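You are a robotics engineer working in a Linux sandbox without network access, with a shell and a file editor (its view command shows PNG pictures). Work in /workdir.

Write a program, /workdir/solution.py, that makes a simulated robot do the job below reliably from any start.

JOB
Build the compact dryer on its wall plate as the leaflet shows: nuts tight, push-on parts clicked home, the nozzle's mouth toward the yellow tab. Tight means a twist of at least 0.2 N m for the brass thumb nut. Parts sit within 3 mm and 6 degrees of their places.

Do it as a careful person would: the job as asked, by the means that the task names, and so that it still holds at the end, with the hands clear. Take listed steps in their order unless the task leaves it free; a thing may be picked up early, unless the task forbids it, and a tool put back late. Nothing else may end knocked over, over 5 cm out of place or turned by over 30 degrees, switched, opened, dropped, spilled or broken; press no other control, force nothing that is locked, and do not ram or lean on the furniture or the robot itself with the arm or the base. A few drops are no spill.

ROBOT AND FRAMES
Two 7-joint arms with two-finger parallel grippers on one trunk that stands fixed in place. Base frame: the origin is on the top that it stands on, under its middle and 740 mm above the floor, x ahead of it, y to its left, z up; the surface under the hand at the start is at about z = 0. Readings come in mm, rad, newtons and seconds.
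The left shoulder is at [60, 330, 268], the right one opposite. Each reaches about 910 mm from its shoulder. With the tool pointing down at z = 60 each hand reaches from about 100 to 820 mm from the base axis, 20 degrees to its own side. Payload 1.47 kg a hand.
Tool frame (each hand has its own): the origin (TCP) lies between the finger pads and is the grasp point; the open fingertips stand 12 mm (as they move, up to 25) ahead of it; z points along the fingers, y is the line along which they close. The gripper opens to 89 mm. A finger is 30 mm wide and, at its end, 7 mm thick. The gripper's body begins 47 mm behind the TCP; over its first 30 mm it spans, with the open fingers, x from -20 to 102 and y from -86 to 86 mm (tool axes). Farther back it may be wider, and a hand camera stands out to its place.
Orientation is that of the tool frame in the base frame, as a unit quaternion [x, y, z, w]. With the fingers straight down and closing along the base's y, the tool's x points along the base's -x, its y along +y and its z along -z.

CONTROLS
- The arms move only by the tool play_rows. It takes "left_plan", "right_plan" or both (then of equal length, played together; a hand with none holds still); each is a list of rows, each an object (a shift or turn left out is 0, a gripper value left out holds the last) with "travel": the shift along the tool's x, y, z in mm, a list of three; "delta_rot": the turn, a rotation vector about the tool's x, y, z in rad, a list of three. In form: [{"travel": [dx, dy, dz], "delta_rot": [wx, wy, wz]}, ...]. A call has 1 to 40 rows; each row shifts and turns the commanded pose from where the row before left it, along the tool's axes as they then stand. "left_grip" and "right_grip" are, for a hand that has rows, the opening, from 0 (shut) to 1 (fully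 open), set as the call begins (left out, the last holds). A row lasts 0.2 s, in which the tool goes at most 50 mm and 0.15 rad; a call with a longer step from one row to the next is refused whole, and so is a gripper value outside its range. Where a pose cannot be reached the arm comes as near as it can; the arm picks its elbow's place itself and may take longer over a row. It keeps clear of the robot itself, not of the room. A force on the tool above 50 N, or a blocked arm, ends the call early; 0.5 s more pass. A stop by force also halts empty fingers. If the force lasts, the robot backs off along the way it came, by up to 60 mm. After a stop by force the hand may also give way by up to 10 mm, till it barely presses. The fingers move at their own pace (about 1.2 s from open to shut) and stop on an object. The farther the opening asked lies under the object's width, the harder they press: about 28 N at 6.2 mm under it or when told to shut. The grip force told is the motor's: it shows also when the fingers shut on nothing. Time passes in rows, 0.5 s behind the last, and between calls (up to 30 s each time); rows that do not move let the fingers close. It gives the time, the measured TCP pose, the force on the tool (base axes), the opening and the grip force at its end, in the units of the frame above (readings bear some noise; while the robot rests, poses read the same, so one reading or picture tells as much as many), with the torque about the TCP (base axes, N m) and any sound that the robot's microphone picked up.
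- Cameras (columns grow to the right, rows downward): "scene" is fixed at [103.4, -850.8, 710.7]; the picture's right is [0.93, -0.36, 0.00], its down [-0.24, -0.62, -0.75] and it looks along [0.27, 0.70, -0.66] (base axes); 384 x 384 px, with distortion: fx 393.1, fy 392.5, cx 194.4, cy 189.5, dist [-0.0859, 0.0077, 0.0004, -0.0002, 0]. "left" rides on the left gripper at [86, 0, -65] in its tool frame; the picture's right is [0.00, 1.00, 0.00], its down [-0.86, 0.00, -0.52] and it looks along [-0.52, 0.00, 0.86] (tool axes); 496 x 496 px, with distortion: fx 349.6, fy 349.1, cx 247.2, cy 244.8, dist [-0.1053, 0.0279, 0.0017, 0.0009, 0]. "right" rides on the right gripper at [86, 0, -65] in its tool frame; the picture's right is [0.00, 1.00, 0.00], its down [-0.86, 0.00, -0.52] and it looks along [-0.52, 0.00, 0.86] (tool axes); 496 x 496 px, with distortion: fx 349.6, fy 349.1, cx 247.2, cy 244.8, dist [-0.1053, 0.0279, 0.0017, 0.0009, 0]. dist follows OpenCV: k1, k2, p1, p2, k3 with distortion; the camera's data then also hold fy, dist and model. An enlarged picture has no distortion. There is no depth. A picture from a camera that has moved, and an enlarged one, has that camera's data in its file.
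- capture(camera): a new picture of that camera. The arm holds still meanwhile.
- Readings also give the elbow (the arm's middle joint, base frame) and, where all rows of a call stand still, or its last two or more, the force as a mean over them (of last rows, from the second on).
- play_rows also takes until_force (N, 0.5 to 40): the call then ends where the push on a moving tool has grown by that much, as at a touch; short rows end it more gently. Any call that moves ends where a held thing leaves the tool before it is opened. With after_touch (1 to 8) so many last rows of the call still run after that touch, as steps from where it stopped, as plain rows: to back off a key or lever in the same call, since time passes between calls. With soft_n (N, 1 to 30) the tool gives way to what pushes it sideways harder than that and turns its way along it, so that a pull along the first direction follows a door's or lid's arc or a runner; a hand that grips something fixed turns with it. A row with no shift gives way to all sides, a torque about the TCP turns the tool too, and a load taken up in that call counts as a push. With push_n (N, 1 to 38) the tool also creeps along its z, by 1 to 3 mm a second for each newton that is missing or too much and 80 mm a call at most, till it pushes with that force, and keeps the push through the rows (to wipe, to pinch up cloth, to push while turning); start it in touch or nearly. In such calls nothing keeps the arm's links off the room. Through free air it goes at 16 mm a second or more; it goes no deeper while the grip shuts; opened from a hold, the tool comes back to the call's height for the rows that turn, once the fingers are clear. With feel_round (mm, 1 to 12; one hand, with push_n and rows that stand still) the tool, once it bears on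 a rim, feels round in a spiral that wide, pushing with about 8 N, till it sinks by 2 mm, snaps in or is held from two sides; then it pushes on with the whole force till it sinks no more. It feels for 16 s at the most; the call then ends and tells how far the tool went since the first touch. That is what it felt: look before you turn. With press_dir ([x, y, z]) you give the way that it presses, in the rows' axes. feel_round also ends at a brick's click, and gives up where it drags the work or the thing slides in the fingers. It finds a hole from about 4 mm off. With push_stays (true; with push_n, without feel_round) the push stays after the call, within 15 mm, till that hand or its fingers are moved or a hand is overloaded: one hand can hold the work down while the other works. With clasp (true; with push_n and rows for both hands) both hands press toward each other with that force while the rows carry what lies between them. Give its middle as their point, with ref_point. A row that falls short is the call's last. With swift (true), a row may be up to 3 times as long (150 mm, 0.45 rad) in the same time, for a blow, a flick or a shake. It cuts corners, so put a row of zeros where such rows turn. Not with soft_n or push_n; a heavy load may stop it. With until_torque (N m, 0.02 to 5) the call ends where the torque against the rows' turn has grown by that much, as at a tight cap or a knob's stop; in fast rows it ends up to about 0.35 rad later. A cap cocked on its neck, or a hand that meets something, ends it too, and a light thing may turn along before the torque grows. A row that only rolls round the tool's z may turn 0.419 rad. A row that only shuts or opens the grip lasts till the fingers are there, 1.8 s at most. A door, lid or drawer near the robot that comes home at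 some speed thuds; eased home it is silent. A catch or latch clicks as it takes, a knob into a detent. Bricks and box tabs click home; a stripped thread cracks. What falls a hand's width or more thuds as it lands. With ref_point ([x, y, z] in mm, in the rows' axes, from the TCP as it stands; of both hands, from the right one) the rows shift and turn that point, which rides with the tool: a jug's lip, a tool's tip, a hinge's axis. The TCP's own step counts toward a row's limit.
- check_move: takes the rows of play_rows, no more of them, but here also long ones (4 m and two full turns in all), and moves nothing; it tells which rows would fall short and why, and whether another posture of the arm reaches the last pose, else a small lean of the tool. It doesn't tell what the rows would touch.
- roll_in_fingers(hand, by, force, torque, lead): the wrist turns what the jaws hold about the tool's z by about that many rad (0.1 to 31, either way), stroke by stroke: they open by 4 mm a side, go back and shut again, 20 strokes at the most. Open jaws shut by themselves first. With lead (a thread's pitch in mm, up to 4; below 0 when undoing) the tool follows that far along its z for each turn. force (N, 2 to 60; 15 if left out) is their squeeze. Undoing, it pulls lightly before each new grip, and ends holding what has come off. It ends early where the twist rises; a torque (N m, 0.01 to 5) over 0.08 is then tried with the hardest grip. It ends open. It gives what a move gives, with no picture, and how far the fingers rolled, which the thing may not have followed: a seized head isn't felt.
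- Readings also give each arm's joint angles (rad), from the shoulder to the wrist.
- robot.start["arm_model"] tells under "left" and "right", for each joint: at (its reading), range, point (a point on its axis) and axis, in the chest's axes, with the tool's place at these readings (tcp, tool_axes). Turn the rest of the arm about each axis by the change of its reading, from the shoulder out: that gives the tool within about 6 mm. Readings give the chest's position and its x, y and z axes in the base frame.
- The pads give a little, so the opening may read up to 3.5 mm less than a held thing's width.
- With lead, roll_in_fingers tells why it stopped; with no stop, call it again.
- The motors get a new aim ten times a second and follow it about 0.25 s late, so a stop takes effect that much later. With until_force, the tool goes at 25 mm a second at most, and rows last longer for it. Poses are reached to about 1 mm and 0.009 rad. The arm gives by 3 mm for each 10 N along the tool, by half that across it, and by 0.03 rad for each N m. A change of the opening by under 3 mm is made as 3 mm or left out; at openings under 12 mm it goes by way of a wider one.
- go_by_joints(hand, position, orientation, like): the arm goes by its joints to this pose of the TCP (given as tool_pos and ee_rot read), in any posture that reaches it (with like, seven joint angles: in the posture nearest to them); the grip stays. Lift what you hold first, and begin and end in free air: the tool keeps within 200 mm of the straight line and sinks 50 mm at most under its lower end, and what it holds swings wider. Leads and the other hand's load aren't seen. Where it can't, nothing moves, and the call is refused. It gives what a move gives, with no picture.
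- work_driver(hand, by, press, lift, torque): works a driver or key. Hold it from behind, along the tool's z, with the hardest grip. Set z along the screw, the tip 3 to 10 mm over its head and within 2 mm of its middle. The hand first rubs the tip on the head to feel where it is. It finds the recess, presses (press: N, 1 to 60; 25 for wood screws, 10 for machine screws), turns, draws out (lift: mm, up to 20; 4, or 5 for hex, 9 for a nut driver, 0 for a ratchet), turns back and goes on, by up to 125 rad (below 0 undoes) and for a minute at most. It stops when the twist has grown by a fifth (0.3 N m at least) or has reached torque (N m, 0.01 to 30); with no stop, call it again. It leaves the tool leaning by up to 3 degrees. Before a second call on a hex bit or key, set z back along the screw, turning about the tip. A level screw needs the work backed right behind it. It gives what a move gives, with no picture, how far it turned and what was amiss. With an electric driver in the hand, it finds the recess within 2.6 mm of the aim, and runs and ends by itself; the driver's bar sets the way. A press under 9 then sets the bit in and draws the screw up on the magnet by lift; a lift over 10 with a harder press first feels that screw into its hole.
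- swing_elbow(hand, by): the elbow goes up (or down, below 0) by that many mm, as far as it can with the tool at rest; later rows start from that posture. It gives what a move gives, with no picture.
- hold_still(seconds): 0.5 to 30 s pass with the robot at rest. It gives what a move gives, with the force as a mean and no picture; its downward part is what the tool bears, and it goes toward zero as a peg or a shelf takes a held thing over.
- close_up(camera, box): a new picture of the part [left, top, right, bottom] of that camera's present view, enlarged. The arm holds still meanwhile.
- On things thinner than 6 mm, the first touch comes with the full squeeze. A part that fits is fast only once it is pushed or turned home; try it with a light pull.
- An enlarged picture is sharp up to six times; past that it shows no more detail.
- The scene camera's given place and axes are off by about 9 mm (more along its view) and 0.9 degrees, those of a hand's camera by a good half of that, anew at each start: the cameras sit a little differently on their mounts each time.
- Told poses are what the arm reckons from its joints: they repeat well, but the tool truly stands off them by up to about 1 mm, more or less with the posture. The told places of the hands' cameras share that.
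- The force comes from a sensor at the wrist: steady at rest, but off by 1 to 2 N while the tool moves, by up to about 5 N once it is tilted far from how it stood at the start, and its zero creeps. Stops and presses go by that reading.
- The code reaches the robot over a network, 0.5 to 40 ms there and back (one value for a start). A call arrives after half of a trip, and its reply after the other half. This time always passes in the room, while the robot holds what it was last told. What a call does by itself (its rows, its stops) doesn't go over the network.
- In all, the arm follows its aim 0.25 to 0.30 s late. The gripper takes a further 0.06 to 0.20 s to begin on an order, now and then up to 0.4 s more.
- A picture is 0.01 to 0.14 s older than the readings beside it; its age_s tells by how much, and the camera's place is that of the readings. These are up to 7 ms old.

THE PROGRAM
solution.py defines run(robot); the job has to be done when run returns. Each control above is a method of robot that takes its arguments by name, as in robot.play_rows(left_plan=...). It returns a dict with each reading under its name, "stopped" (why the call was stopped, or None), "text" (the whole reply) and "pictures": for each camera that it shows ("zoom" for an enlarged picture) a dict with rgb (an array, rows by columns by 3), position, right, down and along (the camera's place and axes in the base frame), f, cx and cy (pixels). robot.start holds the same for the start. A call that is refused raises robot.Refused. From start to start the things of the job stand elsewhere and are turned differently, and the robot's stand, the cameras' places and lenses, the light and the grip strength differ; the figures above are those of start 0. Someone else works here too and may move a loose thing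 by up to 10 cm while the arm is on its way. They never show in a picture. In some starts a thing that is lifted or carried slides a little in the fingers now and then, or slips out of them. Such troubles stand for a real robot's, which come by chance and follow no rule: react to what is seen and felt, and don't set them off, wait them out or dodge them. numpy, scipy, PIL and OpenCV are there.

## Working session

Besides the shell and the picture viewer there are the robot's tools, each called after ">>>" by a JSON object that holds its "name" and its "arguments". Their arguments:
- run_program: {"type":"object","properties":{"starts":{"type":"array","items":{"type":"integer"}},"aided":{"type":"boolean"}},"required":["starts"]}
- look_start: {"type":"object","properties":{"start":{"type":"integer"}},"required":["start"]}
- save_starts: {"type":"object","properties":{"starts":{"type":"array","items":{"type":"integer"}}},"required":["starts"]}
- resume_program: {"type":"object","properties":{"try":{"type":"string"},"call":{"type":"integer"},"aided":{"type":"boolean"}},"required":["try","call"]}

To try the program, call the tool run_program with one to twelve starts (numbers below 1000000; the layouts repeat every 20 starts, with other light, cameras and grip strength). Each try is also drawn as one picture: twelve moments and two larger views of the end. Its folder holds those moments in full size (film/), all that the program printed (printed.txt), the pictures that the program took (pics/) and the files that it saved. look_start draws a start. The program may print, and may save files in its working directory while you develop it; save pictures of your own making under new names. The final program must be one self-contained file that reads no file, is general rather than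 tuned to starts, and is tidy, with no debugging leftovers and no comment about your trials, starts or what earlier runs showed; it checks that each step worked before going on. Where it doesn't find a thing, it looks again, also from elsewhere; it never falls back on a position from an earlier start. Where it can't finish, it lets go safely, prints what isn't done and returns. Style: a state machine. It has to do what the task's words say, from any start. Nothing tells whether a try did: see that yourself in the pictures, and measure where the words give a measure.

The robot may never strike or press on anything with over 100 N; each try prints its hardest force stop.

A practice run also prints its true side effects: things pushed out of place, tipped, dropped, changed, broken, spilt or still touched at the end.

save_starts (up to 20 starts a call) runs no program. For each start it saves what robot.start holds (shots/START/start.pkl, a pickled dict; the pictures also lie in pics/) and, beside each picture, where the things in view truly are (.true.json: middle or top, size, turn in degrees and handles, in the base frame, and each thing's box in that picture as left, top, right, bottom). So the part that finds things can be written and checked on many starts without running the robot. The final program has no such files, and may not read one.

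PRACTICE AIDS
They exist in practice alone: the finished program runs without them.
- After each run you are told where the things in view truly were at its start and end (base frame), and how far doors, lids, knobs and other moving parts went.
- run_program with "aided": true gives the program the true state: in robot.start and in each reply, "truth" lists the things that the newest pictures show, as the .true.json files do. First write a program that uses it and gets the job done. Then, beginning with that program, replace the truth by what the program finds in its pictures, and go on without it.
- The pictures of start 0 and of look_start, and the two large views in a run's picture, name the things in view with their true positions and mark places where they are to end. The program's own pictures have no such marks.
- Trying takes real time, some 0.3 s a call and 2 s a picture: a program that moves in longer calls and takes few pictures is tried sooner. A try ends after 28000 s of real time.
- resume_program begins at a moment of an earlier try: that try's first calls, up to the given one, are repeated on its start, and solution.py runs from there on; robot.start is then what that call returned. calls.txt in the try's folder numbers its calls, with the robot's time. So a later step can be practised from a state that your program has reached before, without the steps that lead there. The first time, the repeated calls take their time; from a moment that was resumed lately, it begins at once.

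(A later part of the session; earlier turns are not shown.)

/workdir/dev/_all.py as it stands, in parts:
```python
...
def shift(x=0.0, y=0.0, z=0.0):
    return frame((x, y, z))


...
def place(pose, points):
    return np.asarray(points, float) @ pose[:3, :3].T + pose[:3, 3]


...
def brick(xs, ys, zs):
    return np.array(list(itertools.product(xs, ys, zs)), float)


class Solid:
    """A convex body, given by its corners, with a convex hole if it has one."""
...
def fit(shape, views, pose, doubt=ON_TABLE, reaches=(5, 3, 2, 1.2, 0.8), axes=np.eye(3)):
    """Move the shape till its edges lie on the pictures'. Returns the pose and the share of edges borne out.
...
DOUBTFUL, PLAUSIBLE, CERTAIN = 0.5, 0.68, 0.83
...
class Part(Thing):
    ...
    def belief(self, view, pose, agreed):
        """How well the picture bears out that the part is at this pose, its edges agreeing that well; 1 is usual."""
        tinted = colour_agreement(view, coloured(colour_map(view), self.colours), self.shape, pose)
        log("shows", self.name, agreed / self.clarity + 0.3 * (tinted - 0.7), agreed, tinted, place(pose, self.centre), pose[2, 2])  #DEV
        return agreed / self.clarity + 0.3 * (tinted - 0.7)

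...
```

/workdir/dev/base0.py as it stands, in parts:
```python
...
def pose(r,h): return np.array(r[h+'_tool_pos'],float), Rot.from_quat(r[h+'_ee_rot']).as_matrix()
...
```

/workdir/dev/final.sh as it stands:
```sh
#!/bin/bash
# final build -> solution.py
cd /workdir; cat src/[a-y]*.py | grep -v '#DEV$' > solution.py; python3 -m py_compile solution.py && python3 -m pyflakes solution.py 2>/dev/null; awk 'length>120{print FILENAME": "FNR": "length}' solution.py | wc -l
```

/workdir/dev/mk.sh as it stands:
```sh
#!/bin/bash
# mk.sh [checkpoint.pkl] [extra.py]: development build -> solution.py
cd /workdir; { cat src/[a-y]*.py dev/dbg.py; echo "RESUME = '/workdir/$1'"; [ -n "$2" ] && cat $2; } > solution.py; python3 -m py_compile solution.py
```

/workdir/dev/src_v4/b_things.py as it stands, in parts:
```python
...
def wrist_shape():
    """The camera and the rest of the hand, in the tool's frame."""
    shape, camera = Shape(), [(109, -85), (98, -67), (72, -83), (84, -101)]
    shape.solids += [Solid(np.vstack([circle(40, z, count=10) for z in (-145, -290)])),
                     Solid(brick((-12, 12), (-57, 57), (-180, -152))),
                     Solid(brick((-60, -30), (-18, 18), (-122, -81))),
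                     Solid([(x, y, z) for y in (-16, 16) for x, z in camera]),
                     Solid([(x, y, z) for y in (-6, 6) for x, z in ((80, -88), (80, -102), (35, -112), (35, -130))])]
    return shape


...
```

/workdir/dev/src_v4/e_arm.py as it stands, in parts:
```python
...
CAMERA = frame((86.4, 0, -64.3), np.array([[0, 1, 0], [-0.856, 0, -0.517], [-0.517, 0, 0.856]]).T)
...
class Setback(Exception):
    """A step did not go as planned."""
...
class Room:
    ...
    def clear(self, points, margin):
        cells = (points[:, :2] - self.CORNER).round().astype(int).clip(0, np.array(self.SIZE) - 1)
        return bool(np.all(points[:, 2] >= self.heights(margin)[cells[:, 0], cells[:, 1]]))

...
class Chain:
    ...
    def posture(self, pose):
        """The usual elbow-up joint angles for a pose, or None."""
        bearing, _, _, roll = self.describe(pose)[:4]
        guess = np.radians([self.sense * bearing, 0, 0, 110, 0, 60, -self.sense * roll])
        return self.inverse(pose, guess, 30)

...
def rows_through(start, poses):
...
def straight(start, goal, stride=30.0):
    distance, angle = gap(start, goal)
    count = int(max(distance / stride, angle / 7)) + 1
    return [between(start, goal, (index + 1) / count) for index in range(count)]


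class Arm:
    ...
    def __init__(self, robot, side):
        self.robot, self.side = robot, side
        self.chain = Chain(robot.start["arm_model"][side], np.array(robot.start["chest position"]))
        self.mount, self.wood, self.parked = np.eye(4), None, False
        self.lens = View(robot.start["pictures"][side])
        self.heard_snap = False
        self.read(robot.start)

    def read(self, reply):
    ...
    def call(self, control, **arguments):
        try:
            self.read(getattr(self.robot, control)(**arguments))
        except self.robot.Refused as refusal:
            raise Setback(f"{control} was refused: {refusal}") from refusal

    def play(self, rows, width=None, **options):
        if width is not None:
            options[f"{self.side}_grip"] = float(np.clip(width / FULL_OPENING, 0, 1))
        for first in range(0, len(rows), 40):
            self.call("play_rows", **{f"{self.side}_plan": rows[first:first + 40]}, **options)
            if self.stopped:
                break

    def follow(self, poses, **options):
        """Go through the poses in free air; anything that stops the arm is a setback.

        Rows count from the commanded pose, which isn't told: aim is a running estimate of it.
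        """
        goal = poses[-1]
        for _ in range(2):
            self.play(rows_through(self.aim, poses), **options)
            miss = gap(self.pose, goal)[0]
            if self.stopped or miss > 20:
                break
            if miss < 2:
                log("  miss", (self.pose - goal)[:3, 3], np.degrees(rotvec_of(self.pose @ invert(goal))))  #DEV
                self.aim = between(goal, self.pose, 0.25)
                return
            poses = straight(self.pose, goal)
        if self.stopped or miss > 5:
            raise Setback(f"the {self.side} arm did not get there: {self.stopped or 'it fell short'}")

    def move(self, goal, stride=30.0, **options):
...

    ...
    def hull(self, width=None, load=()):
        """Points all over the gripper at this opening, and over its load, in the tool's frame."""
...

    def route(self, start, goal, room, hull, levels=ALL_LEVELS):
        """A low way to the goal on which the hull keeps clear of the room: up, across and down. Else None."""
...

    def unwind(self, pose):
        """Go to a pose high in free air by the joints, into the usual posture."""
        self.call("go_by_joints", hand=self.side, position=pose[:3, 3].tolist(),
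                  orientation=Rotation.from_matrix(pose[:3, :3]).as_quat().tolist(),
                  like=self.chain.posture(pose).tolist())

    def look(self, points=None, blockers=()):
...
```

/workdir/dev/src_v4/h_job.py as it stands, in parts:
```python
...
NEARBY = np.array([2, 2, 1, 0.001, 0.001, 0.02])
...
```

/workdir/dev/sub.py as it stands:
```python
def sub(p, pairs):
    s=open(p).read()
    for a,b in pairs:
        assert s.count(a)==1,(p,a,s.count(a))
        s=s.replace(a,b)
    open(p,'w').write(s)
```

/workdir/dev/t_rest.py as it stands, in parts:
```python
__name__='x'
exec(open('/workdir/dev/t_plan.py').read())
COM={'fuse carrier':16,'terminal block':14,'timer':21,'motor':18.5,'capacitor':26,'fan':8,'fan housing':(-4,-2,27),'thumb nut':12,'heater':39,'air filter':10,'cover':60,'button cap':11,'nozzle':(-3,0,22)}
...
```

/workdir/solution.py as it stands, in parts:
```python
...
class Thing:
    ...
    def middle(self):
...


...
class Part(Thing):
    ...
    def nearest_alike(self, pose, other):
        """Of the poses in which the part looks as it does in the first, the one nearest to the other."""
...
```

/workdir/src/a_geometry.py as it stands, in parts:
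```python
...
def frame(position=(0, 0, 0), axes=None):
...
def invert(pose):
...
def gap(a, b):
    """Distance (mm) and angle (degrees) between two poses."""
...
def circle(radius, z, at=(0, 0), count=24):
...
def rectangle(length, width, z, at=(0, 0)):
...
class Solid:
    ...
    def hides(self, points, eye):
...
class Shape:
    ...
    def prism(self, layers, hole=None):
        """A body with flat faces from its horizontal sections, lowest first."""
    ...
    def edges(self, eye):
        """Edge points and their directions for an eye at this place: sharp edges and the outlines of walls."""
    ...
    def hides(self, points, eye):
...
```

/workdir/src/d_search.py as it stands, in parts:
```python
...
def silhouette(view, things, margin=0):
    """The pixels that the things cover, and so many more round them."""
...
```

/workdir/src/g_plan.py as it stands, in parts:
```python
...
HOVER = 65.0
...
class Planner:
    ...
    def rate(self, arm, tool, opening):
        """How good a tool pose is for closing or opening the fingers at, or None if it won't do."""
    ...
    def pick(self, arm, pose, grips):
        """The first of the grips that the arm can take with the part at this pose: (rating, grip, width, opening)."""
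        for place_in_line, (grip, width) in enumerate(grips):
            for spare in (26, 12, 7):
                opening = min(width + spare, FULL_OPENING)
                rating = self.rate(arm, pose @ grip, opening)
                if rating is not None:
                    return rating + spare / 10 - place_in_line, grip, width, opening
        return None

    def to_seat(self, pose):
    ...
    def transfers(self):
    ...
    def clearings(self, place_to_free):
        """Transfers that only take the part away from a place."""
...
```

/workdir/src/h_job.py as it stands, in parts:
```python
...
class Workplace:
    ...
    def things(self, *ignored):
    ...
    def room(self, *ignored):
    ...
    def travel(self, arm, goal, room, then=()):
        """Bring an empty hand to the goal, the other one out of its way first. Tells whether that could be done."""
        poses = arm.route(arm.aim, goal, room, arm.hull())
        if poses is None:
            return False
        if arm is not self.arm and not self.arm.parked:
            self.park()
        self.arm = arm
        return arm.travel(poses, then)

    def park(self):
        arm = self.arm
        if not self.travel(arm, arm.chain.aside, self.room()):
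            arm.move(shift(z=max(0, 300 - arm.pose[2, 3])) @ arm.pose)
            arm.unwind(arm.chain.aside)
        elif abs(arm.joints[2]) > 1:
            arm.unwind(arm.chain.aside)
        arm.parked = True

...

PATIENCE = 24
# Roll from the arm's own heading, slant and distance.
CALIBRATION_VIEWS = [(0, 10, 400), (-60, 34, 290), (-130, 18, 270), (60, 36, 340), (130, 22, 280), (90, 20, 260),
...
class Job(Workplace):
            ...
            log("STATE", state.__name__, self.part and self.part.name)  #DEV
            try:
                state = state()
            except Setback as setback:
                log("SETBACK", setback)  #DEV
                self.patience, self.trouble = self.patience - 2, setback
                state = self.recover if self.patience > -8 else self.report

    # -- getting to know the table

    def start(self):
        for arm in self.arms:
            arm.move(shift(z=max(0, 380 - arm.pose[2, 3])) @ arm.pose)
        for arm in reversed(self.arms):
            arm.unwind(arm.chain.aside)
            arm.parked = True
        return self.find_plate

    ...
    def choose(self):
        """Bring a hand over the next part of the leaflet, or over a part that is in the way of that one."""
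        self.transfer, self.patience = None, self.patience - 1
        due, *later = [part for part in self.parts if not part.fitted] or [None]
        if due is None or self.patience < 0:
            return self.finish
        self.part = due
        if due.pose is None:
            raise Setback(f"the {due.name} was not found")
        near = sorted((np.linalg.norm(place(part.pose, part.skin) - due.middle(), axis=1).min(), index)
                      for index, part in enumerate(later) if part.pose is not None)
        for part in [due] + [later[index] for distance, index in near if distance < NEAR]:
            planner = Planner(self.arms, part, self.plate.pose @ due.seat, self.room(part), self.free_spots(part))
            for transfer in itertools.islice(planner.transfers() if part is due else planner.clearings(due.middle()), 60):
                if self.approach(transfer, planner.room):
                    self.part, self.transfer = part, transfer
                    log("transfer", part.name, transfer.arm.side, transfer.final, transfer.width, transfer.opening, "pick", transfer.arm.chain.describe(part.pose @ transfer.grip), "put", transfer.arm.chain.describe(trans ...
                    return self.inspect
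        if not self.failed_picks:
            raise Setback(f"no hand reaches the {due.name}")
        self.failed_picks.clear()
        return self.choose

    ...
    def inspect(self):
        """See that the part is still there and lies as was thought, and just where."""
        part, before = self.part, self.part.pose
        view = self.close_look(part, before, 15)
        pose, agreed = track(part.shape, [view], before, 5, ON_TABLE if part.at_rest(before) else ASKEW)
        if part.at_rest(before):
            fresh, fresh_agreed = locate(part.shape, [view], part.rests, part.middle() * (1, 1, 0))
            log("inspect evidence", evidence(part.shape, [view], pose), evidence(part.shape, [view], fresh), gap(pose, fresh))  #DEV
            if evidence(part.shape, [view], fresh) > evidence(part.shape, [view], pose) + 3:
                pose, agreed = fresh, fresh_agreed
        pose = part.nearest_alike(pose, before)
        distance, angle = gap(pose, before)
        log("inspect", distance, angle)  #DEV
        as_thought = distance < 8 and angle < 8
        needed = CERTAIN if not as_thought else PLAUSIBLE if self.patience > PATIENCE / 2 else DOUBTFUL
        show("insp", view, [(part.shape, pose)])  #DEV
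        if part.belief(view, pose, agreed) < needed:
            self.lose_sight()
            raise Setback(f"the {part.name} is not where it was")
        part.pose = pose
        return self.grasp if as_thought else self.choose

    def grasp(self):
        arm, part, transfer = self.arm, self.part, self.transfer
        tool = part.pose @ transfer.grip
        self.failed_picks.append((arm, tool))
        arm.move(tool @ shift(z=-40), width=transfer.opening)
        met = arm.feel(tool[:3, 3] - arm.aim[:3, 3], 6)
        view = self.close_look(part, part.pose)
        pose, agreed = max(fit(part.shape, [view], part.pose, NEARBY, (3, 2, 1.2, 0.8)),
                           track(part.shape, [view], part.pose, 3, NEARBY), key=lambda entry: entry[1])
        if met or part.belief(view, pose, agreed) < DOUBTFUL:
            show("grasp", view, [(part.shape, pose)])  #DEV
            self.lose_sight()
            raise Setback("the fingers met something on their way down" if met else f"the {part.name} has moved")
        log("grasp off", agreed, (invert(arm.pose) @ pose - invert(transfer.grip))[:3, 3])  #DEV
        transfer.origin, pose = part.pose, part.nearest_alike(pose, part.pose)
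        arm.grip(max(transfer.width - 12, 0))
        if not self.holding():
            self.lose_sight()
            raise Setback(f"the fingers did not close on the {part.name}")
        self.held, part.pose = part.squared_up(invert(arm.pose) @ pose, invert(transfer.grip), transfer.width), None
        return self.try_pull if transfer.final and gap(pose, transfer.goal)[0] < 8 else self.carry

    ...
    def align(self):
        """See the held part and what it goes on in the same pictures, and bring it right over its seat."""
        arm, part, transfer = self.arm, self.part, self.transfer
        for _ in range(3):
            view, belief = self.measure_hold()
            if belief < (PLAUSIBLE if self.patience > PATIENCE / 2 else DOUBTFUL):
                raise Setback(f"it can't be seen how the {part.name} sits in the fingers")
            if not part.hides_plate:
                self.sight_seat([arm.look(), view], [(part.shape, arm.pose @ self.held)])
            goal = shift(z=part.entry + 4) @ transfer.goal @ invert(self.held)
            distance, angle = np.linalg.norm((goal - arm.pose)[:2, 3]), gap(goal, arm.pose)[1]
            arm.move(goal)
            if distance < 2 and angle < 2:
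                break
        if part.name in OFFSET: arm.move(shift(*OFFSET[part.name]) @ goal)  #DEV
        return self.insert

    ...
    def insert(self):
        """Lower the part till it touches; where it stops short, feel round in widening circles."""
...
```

```bash
cd /workdir; grep -n "SETBACK\|^transfer" runs/026_start70/log.txt | grep -B1 -A1 SETBACK | cut -c1-220 | head -30; cat src/d_search.py
```

```text
153:transfer fuse carrier left False 26.0 52.0 pick [-15.3  328.06  31.99 -55.57   0.5    0.35] put [-48.74 569.02  29.56  43.39   0.66  -0.7 ] [ 460. -100.    0.]
159:SETBACK the fuse carrier is not where it was wall 170 cpu 32 TRUE [371.0, 255.0, 7.0] [109.0]
175:transfer fuse carrier left False 26.0 52.0 pick [-15.47 327.92  31.98 -55.53   0.5    0.35] put [-48.74 569.02  29.56  43.39   0.66  -0.7 ] [ 460. -100.    0.]
181:SETBACK the fuse carrier is not where it was wall 180 cpu 34 TRUE [371.0, 255.0, 7.0] [109.0]
197:transfer fuse carrier left False 26.0 52.0 pick [-15.52 327.81  31.98 -55.45   0.5    0.35] put [-48.74 569.02  29.56  43.39   0.66  -0.7 ] [ 460. -100.    0.]
203:SETBACK the fuse carrier is not where it was wall 191 cpu 36 TRUE [371.0, 255.0, 7.0] [109.0]
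215:transfer fuse carrier left False 26.0 52.0 pick [-15.46 328.6   31.99 -55.42   0.5    0.35] put [-48.74 569.02  29.56  43.39   0.66  -0.7 ] [ 460. -100.    0.]
221:SETBACK the fuse carrier is not where it was wall 200 cpu 38 TRUE [371.0, 255.0, 7.0] [109.0]
237:transfer fuse carrier left False 26.0 52.0 pick [-15.48 327.92  31.99 -55.39   0.5    0.35] put [-48.74 569.02  29.56  43.39   0.66  -0.7 ] [ 460. -100.    0.]
243:SETBACK the fuse carrier is not where it was wall 210 cpu 40 TRUE [371.0, 255.0, 7.0] [109.0]
259:transfer fuse carrier left False 26.0 52.0 pick [-15.53 327.92  31.98 -55.55   0.5    0.35] put [-48.74 569.02  29.56  43.39   0.66  -0.7 ] [ 460. -100.    0.]
265:SETBACK the fuse carrier is not where it was wall 218 cpu 43 TRUE [371.0, 255.0, 7.0] [109.0]
277:transfer fuse carrier left False 26.0 52.0 pick [-15.51 328.01  31.99 -55.51   0.5    0.35] put [-48.74 569.02  29.56  43.39   0.66  -0.7 ] [ 460. -100.    0.]
283:SETBACK the fuse carrier is not where it was wall 227 cpu 45 TRUE [371.0, 255.0, 7.0] [109.0]
295:transfer fuse carrier left False 26.0 52.0 pick [-15.51 328.12  31.99 -55.46   0.5    0.35] put [-48.74 569.02  29.56  43.39   0.66  -0.7 ] [ 460. -100.    0.]

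# ---------------------------------------------------------------------------
# Finding things: by their colours first, then by their edges
# ---------------------------------------------------------------------------

# Each colour as log(red / green) and log(blue / green), counted from the table's wood.
HUES = {"wood": (0.03, 0.0), "pale": (-0.19, 0.38), "brown": (0.3, -0.06), "orange": (0.72, -0.18), "red": (1.0, 0.28),
        "yellow": (0.0, -0.72), "green": (-1.0, -0.28), "teal": (-1.0, 0.4), "blue": (-0.7, 0.95)}
COLOURS = [*HUES, "dark"]


def best_first(entries):
    """The entries, each a tuple that starts with a score, in falling order of that."""
    return sorted(entries, key=lambda entry: -entry[0])


def wood_colour(view):
    """The mean colour of the table's wood as this camera sees it."""
    rgb = cv2.blur(view.rgb, (5, 5)).reshape(-1, 3).astype(float)
    return np.median(rgb[(rgb[:, 0] > 1.05 * rgb[:, 1]) & (rgb[:, 1] > 1.15 * rgb[:, 2]) & (rgb[:, 1] > 40)], axis=0)


@functools.lru_cache(maxsize=4)
def colour_map(view):
    """For each pixel, the index of its colour in COLOURS."""
    light = np.log((cv2.GaussianBlur(view.rgb.astype(np.float32), (0, 0), 0.8) + 2) / np.float32(view.wood + 2))
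    hue = light[..., ::2] - light[..., 1:2]
    labels = np.argmin([np.square(hue - np.float32(mark)).sum(2) for mark in HUES.values()], axis=0)
    brightest = light.max(2)
    labels[(brightest < -1.4) | (labels == COLOURS.index("pale")) & (brightest < -0.5)] = COLOURS.index("dark")
    return labels


def coloured(labels, colours):
    return np.isin(labels, [COLOURS.index(colour) for colour in colours])


def silhouette(view, things, margin=0):
    """The pixels that the things cover, and so many more round them."""
    mask = np.zeros(view.size[::-1], np.uint8)
    for shape, pose in things:
        for solid in shape.solids:
            local = place(invert(view.pose) @ pose, solid.corners)
            if local[:, 2].max() > 5:
                local[:, 2] = local[:, 2].clip(5)
                outline = cv2.convexHull(view.pixels(local).clip(-9000, 9000).round().astype(np.int32))
                cv2.fillConvexPoly(mask, outline, 1)
    return cv2.distanceTransform(1 - mask, cv2.DIST_L2, 3) <= margin


class Spot:
    """A patch of a picture that isn't bare table: its middle, the widest disc (mm) that fits in, and its colours."""

    def __init__(self, view, labels, unknown, core, depth):
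        rows, columns = np.nonzero(core)
        self.pixel = np.array([columns.mean(), rows.mean()])
        self.girth = 2 * depth * place(invert(view.pose), view.on_level(self.pixel, 20))[2] / view.focal
        away = cv2.distanceTransform(np.uint8(~core), cv2.DIST_L2, 3) / depth
        self.patch, around = away < 0.8, (away > 1.3) & (away < 1.8)
        self.stands_alone = unknown[around].sum() < 0.3 * around.sum()
        self.shares = np.bincount(labels[self.patch], minlength=len(COLOURS)) / self.patch.sum()

    def share(self, colours):
        return sum(self.shares[COLOURS.index(colour)] for colour in colours)


def spots(view, labels, known):
    """The patches that neither the table nor the known things account for, widest first."""
    mask = cv2.morphologyEx(np.uint8(labels > 0), cv2.MORPH_CLOSE, np.ones((3, 3)))
    holes = ndimage.label(mask == 0)[0]
    mask[np.bincount(holes.ravel())[holes] < 400] = 1
    mask[silhouette(view, [*known, *view.blockers], 5) | (view.rgb.max(2) == 0)] = 0
    found, unknown = [], mask.copy()
    while len(found) < 60:
        depth = cv2.distanceTransform(np.pad(mask, 1), cv2.DIST_L2, 5)[1:-1, 1:-1]
        if depth.max() < 4:
            break
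        cores = ndimage.label(depth > 0.8 * depth.max())[0]
        found.append(Spot(view, labels, unknown, cores == cores.flat[depth.argmax()], depth.max()))
        mask[cv2.dilate(np.uint8(found[-1].patch), np.ones((5, 5))) > 0] = 0
    return found


def colour_agreement(view, tint, shape, pose):
    """The share of a thing's outline that the mask tint fills, less half that share of its surroundings."""
    sighted = ~silhouette(view, view.blockers[:1], 3)
    margin = view.focal / np.linalg.norm(view.eye - pose[:3, 3])
    inside = silhouette(view, [(shape, pose)]) & sighted
    around = silhouette(view, [(shape, pose)], 7 * margin) & ~silhouette(view, [(shape, pose), *view.blockers], 2 * margin)
    return tint[inside].sum() / max(inside.sum(), 60) - 0.5 * tint[around].sum() / max(around.sum(), 1)


def edge_layer(along):
    """Which of eight directions lies across each of these directions of the picture."""
    return (np.arctan2(-along[:, 0], along[:, 1]) * 8 / np.pi).round().astype(int) % 8


@functools.lru_cache(maxsize=6)
def score_maps(view, step):
    """The picture shrunk by step: for each of eight directions, what an edge point across it scores.

    If the view has a tint (a mask of the colours looked for), the edges of known things count for nothing, and two
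    more maps tell what a point within the outline and a point just outside it score.
    """
    size = np.ceil(view.size / step).astype(int)
    grid = np.dstack(np.meshgrid(np.arange(size[0]), np.arange(size[1]))) * step
    down, right = np.gradient(sample(view.tone(step), grid), axis=(0, 1))
    slopes = np.array([np.linalg.norm(right * np.cos(angle) + down * np.sin(angle), axis=2)
                       for angle in np.arange(8) * np.pi / 8])
    maps = np.tanh((2 * (slopes - 0.7 * np.roll(slopes, 4, axis=0)) - Match.FAINT).clip(0) / Match.CLEAR) - 0.3
    if view.tint is None:
        return maps
    known = np.zeros(maps.shape, bool)
    for shape, pose in view.blockers[1:]:
        match = Match(view, shape, pose, 1.0)
        columns, rows = (match.targets / step).round().astype(int).clip(0, size - 1).T
        known[edge_layer(match.normals[:, ::-1] * (-1, 1)), rows, columns] = True
    maps[ndimage.maximum_filter(known, 3, mode="wrap") & (maps > 0)] = 0
    tint = sample(cv2.blur(np.float32(view.tint), (int(step + 0.5),) * 2), grid)
    return np.concatenate([maps, [1.5 * (tint - 1), -0.7 * tint]])


def outline_samples(pixels, margin):
    """Pixels well inside the outline of the given ones, and as many just outside it."""
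    rays = circle(1, 0)[:, :2]
    middle = (pixels.min(0) + pixels.max(0)) / 2
    rim = pixels[((pixels - middle) @ rays.T).argmax(0)]
    rim = (rim + np.roll(rim, 2, axis=0)) / 2
    return (np.vstack([middle + share * (rim - middle) for share in (0.4, 0.85)]),
            np.vstack([rim + widths * margin * np.roll(rays, 1, axis=0) for widths in (1, 2)]))


def scan(shape, view, poses, grain, spread):
    """Slide each pose over the table, in steps of grain up to spread; returns (score, best pose) for each."""
    step = max(1.0, round(8 * grain * view.focal / np.linalg.norm(view.eye - poses[0][:3, 3])) / 8)
    reach = int(spread / grain) + 1
    maps = np.pad(score_maps(view, step), ((0, 0), (reach + 1, reach + 1), (reach + 1, reach + 1)))
    windows = np.lib.stride_tricks.sliding_window_view(maps, (2 * reach + 1,) * 2, axis=(1, 2))
    results = []
    for pose in poses:
        eye = place(invert(pose), view.eye)
        points, tangents = shape.edges(eye)
        some = slice(None, None, len(points) // 260 + 1)
        shown = ~shape.hides(points[some], eye)
        world = place(pose, points[some][shown])
        pixels = view.project(world)
        layer = edge_layer(view.project(world + 0.1 * tangents[some][shown] @ pose[:3, :3].T) - pixels)
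        if view.tint is not None:
            inner, outer = outline_samples(pixels, 3 * step)
            pixels, layer = np.vstack([pixels, inner, outer]), np.r_[layer, [8] * len(inner), [9] * len(outer)]
        inside = view.contains(pixels)
        columns, rows = (pixels[inside] / step).round().astype(int).T + 1
        score = windows[layer[inside], rows, columns].sum(0)
        best = np.array(np.unravel_index(score.argmax(), score.shape))[::-1]
        middle = world.mean(0)
        moved = view.on_level(view.project(middle) + (best - reach) * step, middle[2]) - middle
        results.append((score.max(), shift(*moved) @ pose))
    return results


def track(shape, views, pose, spread=5.0, doubt=ON_TABLE):
    """Find again a thing that has shifted by up to spread from this pose. Returns its pose and its agreement."""
    pose = scan(shape, views[0], [pose], 0.8, spread)[0][1]
    return fit(shape, views, pose, doubt, (2.5, 1.6, 1.2, 0.8))


def settle(shape, views, found, doubt):
    """Improve on a fit (a pose and its agreement) that may have caught on the wrong ones of close edges."""
    for step in circle(1.3, 0, count=6):
        other = fit(shape, views, shift(*step) @ found[0], doubt, (1.1, 0.9, 0.8))
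        found = max(found, other, key=lambda entry: entry[1])
    return found


def locate(shape, views, rests, middle, spread=None, tries=5):
    """The resting pose near the middle (a point on the table) that the pictures bear out best, and how well.

    rests lists the ways in which the thing can rest, each with the turn after which it looks the same again.
    """
    grain = max(0.7, np.ptp(shape.corners(), axis=0).max() / 56)
    poses = [shift(*middle) @ turn(Z, yaw) @ rest for rest, period in rests for yaw in range(0, period, 5)]
    chosen = []
    for _, pose in best_first(scan(shape, views[0], poses, grain, spread or 18 * grain)):
        if len(chosen) < tries and all(gap(pose, other)[1] > 14 for other in chosen):
            chosen.append(pose)
    fits = [track(shape, views, fit(shape, views, pose, reaches=grain * np.array([2.5, 1.8, 1.2]))[0], 2 * grain)
            for pose in chosen]
    return max(fits, key=lambda entry: evidence(shape, views, entry[0]))


def all_turns(period):
    """A fair spread of the ways in which a thing can be turned, if it looks the same after period about its axis."""
    spins = period // 16 or 1
    count = min(2500 // spins, 800)
    return [turn(Z, 137.5 * index) @ turn(Y, np.degrees(np.arccos(1 - (2 * index + 1) / count))) @ turn(Z, yaw)
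            for index in range(count) for yaw in np.arange(spins) * period / spins]


def sunk(points, things):
    """Which of the points lie within the table or one of the things."""
    inside = points[:, 2] < -1.5
    for shape, pose in things:
        local = place(invert(pose), points)
        for solid in shape.solids:
            inside |= solid.encloses(local, 1.5)
    return inside


def locate_anyhow(part, views, middles, spread):
    """The likeliest pose of a part, turned any way and within spread of one of the middles, and its merit.

    The first picture gives the line of sight and the turn, the others how far along that line it is.
    """
    shape, centre, things = part.shape, part.centre, views[0].blockers[1:]
    eye, grain, guesses = views[0].eye, max(1.2, part.size / 40), []
    for middle in middles:
        poses = [shift(*middle) @ axes @ shift(*-centre) for axes in all_turns(part.period)]
        for score, pose in best_first(scan(shape, views[0], poses, grain, spread))[:150]:
            there = place(pose, centre)
            guesses.append((score, shift(*there) @ tipping(middle - eye, there - eye) @ shift(*-there) @ pose))
    chosen, ranked, rated = [], [], []
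    for score, pose in best_first(guesses):
        near = [other for _, other in chosen if np.linalg.norm(place(pose - other, centre)) < 12]
        if len(chosen) < 50 and len(near) < 25 and all(gap(pose, other)[1] > 10 for other in near):
            chosen.append((score, pose))
    for score, pose in chosen:
        poses = [shift(*depth * unit(place(pose, centre) - eye)) @ pose for depth in np.arange(-36, 37, 2 * grain)]
        scores = sum(np.array([entry[0] for entry in scan(shape, view, poses, grain, grain / 2)]) for view in views[1:])
        samples = part.skin[::len(part.skin) // 25 + 1]
        buried = sunk(np.vstack([place(at, samples) for at in poses]), things).reshape(len(poses), -1).mean(1)
        scores -= 200 * buried
        ranked.append((score + scores.max(), poses[scores.argmax()]))
    for _, guess in best_first(ranked)[:16]:
        pose, agreed = fit(shape, views, guess, ANYHOW, grain * np.array([3, 2.2, 1.6, 1.1, 0.8, 0.6]))
        tinted = np.mean([colour_agreement(view, view.tint, shape, pose) for view in views])
        log("hunt", agreed, tinted, sunk(place(pose, part.skin), things).mean(), evidence(shape, views, pose), place(pose, part.centre), pose[:3, 2])  #DEV
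        rated.append((agreed + 0.3 * tinted - 2 * sunk(place(pose, part.skin), things).mean(), pose))
    return best_first(rated)[0][::-1]


def evidence(shape, views, pose):
    """The edge points borne out, less a price for each that should show."""
    return sum((Match(view, shape, pose, 0.8).support() - 0.4).sum() for view in views)


def calibrate(shape, views, pose):
    """Find how a hand's camera sits on its mount from views of one fixed thing that lies near this pose.

    Returns the thing's pose and the camera's offset from its told place; the views are corrected.
    """
    doubt = np.r_[ON_TABLE, 4, 4, 7, 0.012, 0.012, 0.012, np.tile([0.3] * 3 + [0.001] * 3, len(views))]
    values = np.zeros(len(doubt))

    def arrange(v):
        mount = nudge(np.eye(4), v[6:12])
        for view, wobble in zip(views, v[12:].reshape(-1, 6)):
            view.pose = nudge(view.told @ mount, wobble)
        return nudge(pose, v[:6]), mount

    def misses(v):
        placed = arrange(v)[0]
        return np.concatenate([match.misses(placed) for match in matches])

    matches = []
    for view in views:
        guesses = [shift(*depth * view.pose[:3, 2]) @ pose @ turn(Z, yaw)
                   for depth in range(-24, 25, 4) for yaw in (-1, 0, 1)]
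        ranked = best_first(scan(shape, view, guesses, 1.0, 28))
        fits = [fit(shape, [view], guess, ANYHOW, (2.5, 2, 1.5, 1.2, 0.8)) for _, guess in ranked[:3]]
        matches.append(Match(view, shape, max(fits, key=lambda entry: entry[1])[0], 1.0))
    for span in (100, 20, 6):
        for match in matches:
            match.span = span
        values = solve(misses, matches, values, doubt, rounds=2)
    for reach in (1.5, 1.0, 0.8):
        matches = [Match(view, shape, arrange(values)[0], reach) for view in views]
        values = solve(misses, matches, values, doubt, rounds=2)
    return arrange(values)
```

```bash
cd /workdir; cat /tmp/plan.txt | cut -c1-170; cat > /tmp/ed1.py <<'E'
import sys; sys.path.insert(0,'/workdir/dev')
from sub import sub
sub('src/e_arm.py', [
("        self.heard_snap = False\n        self.read(robot.start)", "        self.heard_snap, self.fell_short = False, False\n        self.read(robot.start)"),
("""        if self.stopped or miss > 5:
            raise Setback(""", """        if self.stopped or miss > 5:
            self.fell_short = not self.stopped
            raise Setback("""),
('''    def unwind(self, pose):
        """Go to a pose high in free air by the joints, into the usual posture."""
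        self.call("go_by_joints", hand=self.side, position=pose[:3, 3].tolist(),
                  orientation=Rotation.from_matrix(pose[:3, :3]).as_quat().tolist(),
                  like=self.chain.posture(pose).tolist())
''', '''    def rise(self, height):
        """Go straight up toward that height, as far as the arm gets."""
        if self.pose[2, 3] < height:
            self.play(rows_through(self.pose, straight(self.pose, shift(z=height - self.pose[2, 3]) @ self.pose)))

    def unwind(self):
        """Rise into free air, and go aside by the joints, into the usual posture."""
        self.rise(300)
        if self.pose[2, 3] < 220:
            raise Setback(f"the {self.side} hand can't rise")
        aside = self.chain.aside
        self.call("go_by_joints", hand=self.side, position=aside[:3, 3].tolist(),
                  orientation=Rotation.from_matrix(aside[:3, :3]).as_quat().tolist(),
                  like=self.chain.posture(aside).tolist())
        self.parked, self.fell_short = True, False

    def cramped(self):
        """Whether the wrist has turned over, or the arm has just failed to get somewhere."""
        return abs(self.joints[4]) > 2 or self.fell_short
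'''),
])
sub('src/h_job.py', [
("""        poses = arm.route(arm.aim, goal, room, arm.hull())
        if poses is None:""", """        if self.arm.cramped():
            self.arm.unwind()
        poses = arm.route(arm.aim, goal, room, arm.hull())
        if poses is None:"""),
("""        if not self.travel(arm, arm.chain.aside, self.room()):
            arm.move(shift(z=max(0, 300 - arm.pose[2, 3])) @ arm.pose)
            arm.unwind(arm.chain.aside)
        elif abs(arm.joints[2]) > 1:
            arm.unwind(arm.chain.aside)
""", """        if not self.travel(arm, arm.chain.aside, self.room()) or abs(arm.joints[2]) > 1 or arm.cramped():
            arm.unwind()
"""),
("""            arm.move(shift(z=max(0, 380 - arm.pose[2, 3])) @ arm.pose)
        for arm in reversed(self.arms):
            arm.unwind(arm.chain.aside)
            arm.parked = True
""", """            arm.rise(380)
        for arm in reversed(self.arms):
            arm.unwind()
"""),
("PATIENCE = 24\n", "PATIENCE = 40\n"),
("""                    self.part, self.transfer = part, transfer
""", """                    self.part, self.transfer = part, transfer
                    self.failed_picks.append((transfer.arm, part.pose @ transfer.grip))
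"""),
("""        self.failed_picks.append((arm, tool))
""", ""),
("""        as_thought = distance < 8 and angle < 8
        needed = CERTAIN if not as_thought else PLAUSIBLE if self.patience > PATIENCE / 2 else DOUBTFUL
""", """        as_thought = distance < 8 and angle < 8
        agreed = max(agreed, fit(part.shape, [view], pose, NEARBY, (2, 1.2, 0.8))[1])
"""),
("if part.belief(view, pose, agreed) < needed:", "if part.belief(view, pose, agreed) < (self.belief_needed() if as_thought else CERTAIN):"),
("if belief < (PLAUSIBLE if self.patience > PATIENCE / 2 else DOUBTFUL):", "if belief < self.belief_needed():"),
("""    # -- getting to know the table
""", '''    def belief_needed(self):
        """After a few setbacks with one part, a poorer picture of it has to do."""
        return PLAUSIBLE if self.patience > PATIENCE - 12 else DOUBTFUL

    # -- getting to know the table
'''),
])
sub('src/b_things.py', [
("""                     Solid(brick((-60, -30), (-18, 18), (-122, -81))),
""", """                     Solid(brick((-60, -30), (-18, 18), (-122, -81))), Solid(brick((0, 32), (-52, 52), (-90, -46))),
"""),
])
sub('src/g_plan.py', [
("""                    return rating + spare / 10 - place_in_line, grip, width, opening
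        return None
""", '''                    return rating + spare / 10 - place_in_line - 4 * self.blind(pose, grip), grip, width, opening
        return None

    def blind(self, pose, grip):
        """From how many of two places on the way to this grip something would hide the part from the camera."""
        eyes = [(pose @ grip @ shift(z=-back) @ CAMERA)[:3, 3] for back in (0, HOVER)]
        return sum(not self.room.clear(np.linspace(place(pose, self.part.centre), eye, 50)[3:], 4) for eye in eyes)
'''),
])
E
python3 /tmp/ed1.py; grep -n "failed_picks" src/h_job.py
```

```text
0 1 77s fuse:lR term:rrL time:rL moto:L capa:R fan:L hous:R nut:rR nut:lR heat:lrR filt:R cove:L butt:R(195) nozz:rL
1 1 20s fuse:rR term:rR time:rR moto:R capa:L(199) fan:R hous:R nut:R nut:R heater? filt:rR cove:L butt:R nozz:rL
2 1 34s fuse:rr(204)L term:lR time:lrR moto:R capa:L fan:lL hous:R nut:L nut:R heat:L filt:R cove:L butt:R nozz:lL
3 1 58s fuse:lR term:rL time:lR moto:R capa:R fan:rR hous:R nut:lR nut:lR heat:llR filt:L cove:L butt:L nozz:R
4 1 32s fuse:lL term:rlR time:rrR moto:R capa:lL fan:R hous:R nut:R nut:L heat:lR filt:R cove:L butt:R(202) nozz:lL
5 1 61s fuse:rrL term:rllL time:rrR motor? capa:R fan:R hous:R nut:lL nut:R heat:lrR filt:rR cove:L butt:L nozz:R
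231:        self.failed_picks, self.uncalibrated = [], list(self.arms)
355:                    self.failed_picks.append((transfer.arm, part.pose @ transfer.grip))
358:        if not self.failed_picks:
360:        self.failed_picks.clear()
367:        if any(arm is other and gap(pick, pose)[0] < 10 and gap(pick, pose)[1] < 25 for other, pose in self.failed_picks):
580:        self.patience, self.failed_picks = PATIENCE, []
594:            self.failed_picks.pop()
```

```bash
cd /workdir; pkill -f t_plan.py; (timeout 500 python3 dev/t_plan.py 2 14 15 16 10 > /tmp/p1.txt 2>&1 &) ; (timeout 500 python3 dev/t_plan.py 2 17 19 12 7 > /tmp/p2.txt 2>&1 &); dev/final.sh; awk 'length>120{print FNR": "$0}' solution.py; cat src/a_geometry.py | head -40; sed -n 1,153p src/c_vision.py
```

```text
11
126:         return inside if self.hole is None else inside & ((points @ self.hole[:, :3].T + self.hole[:, 3]).max(1) > depth)
254:     shape.prism([rectangle(length - 2.4, width - 2.4, 0), rectangle(length, width, 2), rectangle(length, width, height)])
410:     shape.solids += [Solid(np.vstack([circle(54, z) for z in (0, 100)])), Solid(brick((-60, 68), (-48, 48), (100, 140))),
698:     around = silhouette(view, [(shape, pose)], 7 * margin) & ~silhouette(view, [(shape, pose), *view.blockers], 2 * margin)
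957:         self.tool = frame(np.array(model["tcp"]) + chest, Rotation.from_matrix(np.array(model["tool_axes"]).T).as_matrix())
1548:                 if self.room.clear(place(goal, part.skin) + 2 * Z, 20) and (self.rate(arm, goal @ grip, width + 16) or 0) > 4:
1737:             return sum(shape.hides(place(invert(at), points), place(invert(at), eye)).sum() for shape, at in self.things())
1918:             for transfer in itertools.islice(planner.transfers() if part is due else planner.clearings(due.middle()), 60):
1932:         if any(arm is other and gap(pick, pose)[0] < 10 and gap(pick, pose)[1] < 25 for other, pose in self.failed_picks):
2126:         distance, angle = gap(*(at @ shift(*part.centre) for at in (part.nearest_alike(pose, transfer.goal), transfer.goal)))
2169:         for goal in (arm.pose @ shift(z=-HOVER), shift(z=HOVER) @ arm.pose, upright, shift(60, arm.chain.base[1] / 4) @ upright):
import collections
import copy
import functools
import itertools
import time

import cv2
import numpy as np
from scipy import ndimage
from scipy.spatial import ConvexHull
from scipy.spatial.transform import Rotation

# ---------------------------------------------------------------------------
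# Poses: 4 x 4 matrices, lengths in mm, angles in degrees unless named rad
# ---------------------------------------------------------------------------

X, Y, Z = np.eye(3)


def frame(position=(0, 0, 0), axes=None):
    pose = np.eye(4)
    pose[:3, 3] = position
    if axes is not None:
        pose[:3, :3] = axes
    return pose


def shift(x=0.0, y=0.0, z=0.0):
    return frame((x, y, z))


def spin(rotvec):
    return cv2.Rodrigues(np.asarray(rotvec, float))[0]


def turn(axis, degrees):
    return frame(axes=spin(np.asarray(axis) * np.radians(degrees)))


def rotvec_of(axes):

# ---------------------------------------------------------------------------
# Pictures, and fitting a shape's edges to them
# ---------------------------------------------------------------------------

class View:
    """One picture, freed of distortion, with the place of its camera and the things that block its sight."""

    def __init__(self, picture, mount=np.eye(4), blockers=(), wood=None):
        self.rgb = np.ascontiguousarray(picture["rgb"])
        self.focal = float(picture["f"])
        self.centre = np.array([picture["cx"], picture["cy"]], float)
        if picture.get("dist") is not None:
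            lens = np.array([[self.focal, 0, self.centre[0]], [0, picture["fy"], self.centre[1]], [0, 0, 1]])
            ideal = np.array([[self.focal, 0, self.centre[0]], [0, self.focal, self.centre[1]], [0, 0, 1]])
            self.rgb = cv2.undistort(self.rgb, lens, np.asarray(picture["dist"], float), None, ideal)
        axes = Rotation.from_matrix(np.array([picture["right"], picture["down"], picture["along"]]).T).as_matrix()
        self.told = frame(picture["position"], axes)
        self.pose = self.told @ mount
        self.blockers = list(blockers)
        self.size = np.array(self.rgb.shape[1::-1])
        self.wood, self.tint, self.blurred = wood, None, {}

    def searched_for(self, tint, known):
        """This picture, set up for finding the one thing, in the colours of the mask tint, that isn't known."""
        view = copy.copy(self)
        view.tint, view.blockers = tint, [self.blockers[0], *known]
        return view

    @property
    def eye(self):
        return self.pose[:3, 3]

    def pixels(self, local):
        return self.centre + self.focal * local[..., :2] / np.maximum(local[..., 2:], 1.0)

    def project(self, points):
        return self.pixels(place(invert(self.pose), points))

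    def on_level(self, pixels, z):
        """The points at height z that these pixels show."""
        flat = (np.asarray(pixels, float) - self.centre) / self.focal
        rays = np.concatenate([flat, np.ones(flat.shape[:-1] + (1,))], -1) @ self.pose[:3, :3].T
        return self.eye + rays * ((z - self.eye[2]) / np.minimum(rays[..., 2], -1e-3))[..., None]

    def contains(self, pixels, margin=2):
        return np.all((pixels >= margin) & (pixels <= self.size - 1 - margin), axis=-1)

    def blocked(self, points):
        hidden = np.zeros(len(points), bool)
        for shape, pose in self.blockers:
            back = invert(pose)
            hidden |= shape.hides(place(back, points), place(back, self.eye))
        return hidden

    def tone(self, step):
        """The picture with its dark tones stretched, smoothed for sampling every step pixels."""
        level = max(0, int(round(2 * np.log2(step))))
        if level not in self.blurred:
            tone = np.sqrt(self.rgb.astype(np.float32) / 255 + 0.02)
            self.blurred[level] = cv2.GaussianBlur(tone, (0, 0), 0.75 * 2 ** (level / 2))
        return self.blurred[level]


def sample(image, pixels):
    pixels = pixels.astype(np.float32)
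    return cv2.remap(image, pixels[..., 0], pixels[..., 1], cv2.INTER_LINEAR, borderMode=cv2.BORDER_REPLICATE)


class Match:
    """The visible edge points of a shape in one view, each with the picture's edge nearest to it."""

    FAINT, CLEAR = 0.008, 0.035

    def __init__(self, view, shape, pose, reach):
        eye = place(invert(pose), view.eye)
        points, tangents = shape.edges(eye)
        world = place(pose, points)
        pixels = view.project(world)
        along = view.project(world + 0.1 * tangents @ pose[:3, :3].T) - pixels
        depth = place(invert(view.pose), world)[:, 2]
        seen = view.contains(pixels, 4) & (depth > 20) & (np.linalg.norm(along, axis=1) * depth > 0.02 * view.focal)
        seen[seen] = ~shape.hides(points[seen], eye)
        seen[seen] = ~view.blocked(world[seen])
        self.view, self.index, self.points = view, np.flatnonzero(seen), points[seen]
        along, pixels = unit(along[seen]), pixels[seen]
        self.normals = along[:, ::-1] * (1, -1)
        self.scale = view.focal / np.median(depth[seen] if seen.any() else 300)
        self.span = max(reach * self.scale, 2.5)
        self.offsets, self.weights = self.search(pixels, along) if seen.any() else (np.zeros(0), np.zeros(0))
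        self.targets = pixels + self.offsets[:, None] * self.normals

    def search(self, pixels, along):
        step = max(1.0, self.span / 9)
        half = int(np.ceil(self.span / step)) + 2
        across = np.arange(-half, half + 1) * step
        line = pixels[:, None] + across[None, :, None] * self.normals[:, None]
        tone = self.view.tone(step)
        profile = sum(sample(tone, line + k * step * along[:, None]) for k in (-1.5, 0, 1.5)) / 3
        slope = np.linalg.norm(profile[:, 2:] - profile[:, :-2], axis=2)
        before, here, after = slope[:, :-2], slope[:, 1:-1], slope[:, 2:]
        strength = np.tanh((here - self.FAINT).clip(0) / self.CLEAR) * ((here >= before) & (here > after))
        offsets = across[2:-2] + step * 0.5 * (before - after) / np.minimum(before - 2 * here + after, -1e-6)
        merit = strength * (1 + here.clip(0, 0.3)) * np.exp(-2 * (across[2:-2] / self.span) ** 2)
        best = np.arange(len(pixels)), merit.argmax(1)
        return offsets[best].clip(-self.span, self.span), strength[best]

    def misses(self, pose, camera=None):
        """How far (pixels) each point lies from its edge, with the shape and the camera at these poses."""
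        local = place(invert(self.view.pose if camera is None else camera) @ pose, self.points)
        return ((self.view.pixels(local) - self.targets) * self.normals).sum(1)

    def support(self):
        """For each point, from 0 to 1, how well an edge of the picture bears it out."""
        return self.weights * np.exp(-0.5 * (self.offsets / max(0.3 * self.scale, 0.8)) ** 2)


def solve(misses, matches, values, doubt, rounds=3):
    """Robust least squares: misses(values) gives the matches' misses; doubt is each value's prior spread."""
    weights = np.concatenate([match.weights for match in matches])
    widths = np.concatenate([np.full(len(match.weights), 0.3 * match.span) for match in matches])
    for _ in range(rounds):
        now = misses(values)
        slopes = np.array([(misses(values + 1e-4 * step) - now) / 1e-4 for step in np.diag(doubt)]).T
        trust = weights / (widths ** 2 + now ** 2) ** 2 * widths ** 2
        normal = slopes.T @ (slopes * trust[:, None]) + np.eye(len(values))
        values = values - doubt * np.linalg.solve(normal, slopes.T @ (trust * now) + values / doubt)
    return values


ON_TABLE = np.array([20, 20, 0.05, 1e-4, 1e-4, 0.5])
ANYHOW = np.array([10, 10, 10, 0.2, 0.2, 0.3])


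def fit(shape, views, pose, doubt=ON_TABLE, reaches=(5, 3, 2, 1.2, 0.8), axes=np.eye(3)):
    """Move the shape till its edges lie on the pictures'. Returns the pose and the share of edges borne out.

    doubt says how far it may shift along, and turn about, the given axes; reaches are the search widths (mm).
    """
    def moved(values):
        return nudge(pose, np.r_[axes @ values[:3], axes @ values[3:]])

    values = np.zeros(6)
    for reach in reaches:
        matches = [Match(view, shape, moved(values), reach) for view in views]
        values = solve(lambda v: np.concatenate([match.misses(moved(v)) for match in matches]),
                       matches, values, np.asarray(doubt, float))
    return moved(values), agreement(shape, views, moved(values))


def agreement(shape, views, pose):
    support = np.concatenate([Match(view, shape, pose, 0.8).support() for view in views])
    return support.sum() / max(len(support), 30)
```

```bash
cd /workdir; sed -n 40,220p src/a_geometry.py | sed -n 75,100p; cat > /tmp/ed2.py <<'E'
import sys; sys.path.insert(0,'/workdir/dev')
from sub import sub
sub('src/a_geometry.py', [
("import collections\n", '''"""Builds the compact dryer on its wall plate, in the leaflet's order.

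The hand cameras find the plate and the parts by their colours and by fitting models of their edges. A part that
lies on its side is first stood up on the table. Each part is then measured in the fingers, lowered into its seat by
touch, clicked home or screwed tight, and checked. The states are the methods of Job, at the end of this file.
"""

import collections
'''),
("""        return inside if self.hole is None else inside & ((points @ self.hole[:, :3].T + self.hole[:, 3]).max(1) > depth)
""", """        if self.hole is None:
            return inside
        return inside & ((points @ self.hole[:, :3].T + self.hole[:, 3]).max(1) > depth)
"""),
])
sub('src/b_things.py', [
("""    shape.prism([rectangle(length - 2.4, width - 2.4, 0), rectangle(length, width, 2), rectangle(length, width, height)])
""", """    shape.prism([rectangle(length - inset, width - inset, z) for inset, z in ((2.4, 0), (0, 2), (0, height))])
"""),
("""    shape.solids += [Solid(np.vstack([circle(54, z) for z in (0, 100)])), Solid(brick((-60, 68), (-48, 48), (100, 140))),
""", """    shape.solids += [Solid(np.vstack([circle(54, z) for z in (0, 100)])),
                     Solid(brick((-60, 68), (-48, 48), (100, 140))),
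"""),
])
sub('src/d_search.py', [
("""    margin = view.focal / np.linalg.norm(view.eye - pose[:3, 3])
    inside = silhouette(view, [(shape, pose)]) & sighted
    around = silhouette(view, [(shape, pose)], 7 * margin) & ~silhouette(view, [(shape, pose), *view.blockers], 2 * margin)
""", """    thing, per_mm = (shape, pose), view.focal / np.linalg.norm(view.eye - pose[:3, 3])
    inside = silhouette(view, [thing]) & sighted
    around = silhouette(view, [thing], 7 * per_mm) & ~silhouette(view, [thing, *view.blockers], 2 * per_mm)
"""),
])
sub('src/e_arm.py', [
("""        self.tool = frame(np.array(model["tcp"]) + chest, Rotation.from_matrix(np.array(model["tool_axes"]).T).as_matrix())
""", """        tool_axes = Rotation.from_matrix(np.array(model["tool_axes"]).T).as_matrix()
        self.tool = frame(np.array(model["tcp"]) + chest, tool_axes)
"""),
])
sub('src/g_plan.py', [
("""                if self.room.clear(place(goal, part.skin) + 2 * Z, 20) and (self.rate(arm, goal @ grip, width + 16) or 0) > 4:
""", """                roomy = self.room.clear(place(goal, part.skin) + 2 * Z, 20)
                if roomy and (self.rate(arm, goal @ grip, width + 16) or 0) > 4:
"""),
])
sub('src/h_job.py', [
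("""            return sum(shape.hides(place(invert(at), points), place(invert(at), eye)).sum() for shape, at in self.things())
""", """            return sum(shape.hides(place(invert(pose), points), place(invert(pose), eye)).sum()
                       for shape, pose in self.things())
"""),
("""            for transfer in itertools.islice(planner.transfers() if part is due else planner.clearings(due.middle()), 60):
""", """            transfers = planner.transfers() if part is due else planner.clearings(due.middle())
            for transfer in itertools.islice(transfers, 60):
"""),
("""        if any(arm is other and gap(pick, pose)[0] < 10 and gap(pick, pose)[1] < 25 for other, pose in self.failed_picks):
""", """        if any(arm is other and np.all(np.less(gap(pick, pose), (10, 25))) for other, pose in self.failed_picks):
"""),
("""        distance, angle = gap(*(at @ shift(*part.centre) for at in (part.nearest_alike(pose, transfer.goal), transfer.goal)))
""", """        to_centre = shift(*part.centre)
        distance, angle = gap(part.nearest_alike(pose, transfer.goal) @ to_centre, transfer.goal @ to_centre)
"""),
("""        for goal in (arm.pose @ shift(z=-HOVER), shift(z=HOVER) @ arm.pose, upright, shift(60, arm.chain.base[1] / 4) @ upright):
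""", """        outward = shift(60, arm.chain.base[1] / 4) @ upright
        for goal in (arm.pose @ shift(z=-HOVER), shift(z=HOVER) @ arm.pose, upright, outward):
"""),
])
E
python3 /tmp/ed2.py; dev/final.sh; awk 'length>120{print FNR": "$0}' solution.py; sleep 150; cat /tmp/p1.txt /tmp/p2.txt
```

```text
    @staticmethod
    def passage(planes, points, rays, skin):
        """Where each ray enters and leaves the body, as shares of its length."""
        height = points @ planes[:, :3].T + planes[:, 3] + skin
        slope = rays @ planes[:, :3].T
        slope[np.abs(slope) < 1e-9] = 1e-9
        crossing = -height / slope
        return np.where(slope < 0, crossing, 0).max(1).clip(0), np.where(slope > 0, crossing, 1).min(1)

    def encloses(self, points, depth):
        """Which of the points lie deeper than that in the body."""
        inside = (points @ self.planes[:, :3].T + self.planes[:, 3]).max(1) < -depth
        return inside if self.hole is None else inside & ((points @ self.hole[:, :3].T + self.hole[:, 3]).max(1) > depth)

    def hides(self, points, eye):
        enter, leave = self.passage(self.planes, points, eye - points, self.SKIN)
        hidden = enter < leave
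        if self.hole is not None:
            hole_enter, hole_leave = self.passage(self.hole, points, eye - points, -self.SKIN)
            hidden &= (hole_enter > enter) | (hole_leave < leave)
        return hidden


class Shape:
    """What a thing looks like (its edges and round walls) and the room it takes (its solids)."""

0
14 2 45s fuse:rlR term:lR time:lR moto:L capa:L fan:R hous:R nut:R nut:R heat:lrL filt:L cove:L butt:L nozz:r(216)L
15 2 26s fuse:lR term:llR time:lR moto:R capa:L fan:lR hous:R nut:R nut:L heat:rL filt:L cove:L butt:L nozz:lL
16 2 47s fuse:l^280R term:llR time:lR moto:L capa:L(216) fan:R hous:R nut:R nut:L heat:lrL filt:R cove:L butt:L nozz:R(214)
10 2 29s fuse:lR term:rrL time:lrR moto:L capa:L fan:R hous:R nut:R nut:L heat:lL filt:R cove:L butt:lL nozz:lL
17 2 57s fuse:llR term:rllL time:lR moto:l(219)L capa:L fan:lL hous:R nut:R nut:lR heat:lR filt:R cove:L^170 butt:R(198) nozz:L
19 2 75s fuse:lR terminal? time:rrL moto:lR capa:R fan:R hous:R nut:R nut? heat:lrR filt:rR cove:L butt:L nozz:rL
```

```bash
cd /workdir; sleep 45; cat /tmp/p2.txt | tail -2; pkill -f t_plan.py; dev/mk.sh none; cp -r src dev/src_v5
```

```text
12 2 63s fuse:lr(204)R term:rrR time:rrrR moto:R capa:R fan:L hous:R nut:rR nut:R heat:rlL filt:R cove:L butt:L nozz:rR
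7 2 20s fuse:lL terminal? timer? moto:L capa:R fan:L hous:L nut:R nut:L heat:lrL filt:R cove:L butt:L nozz:L
```

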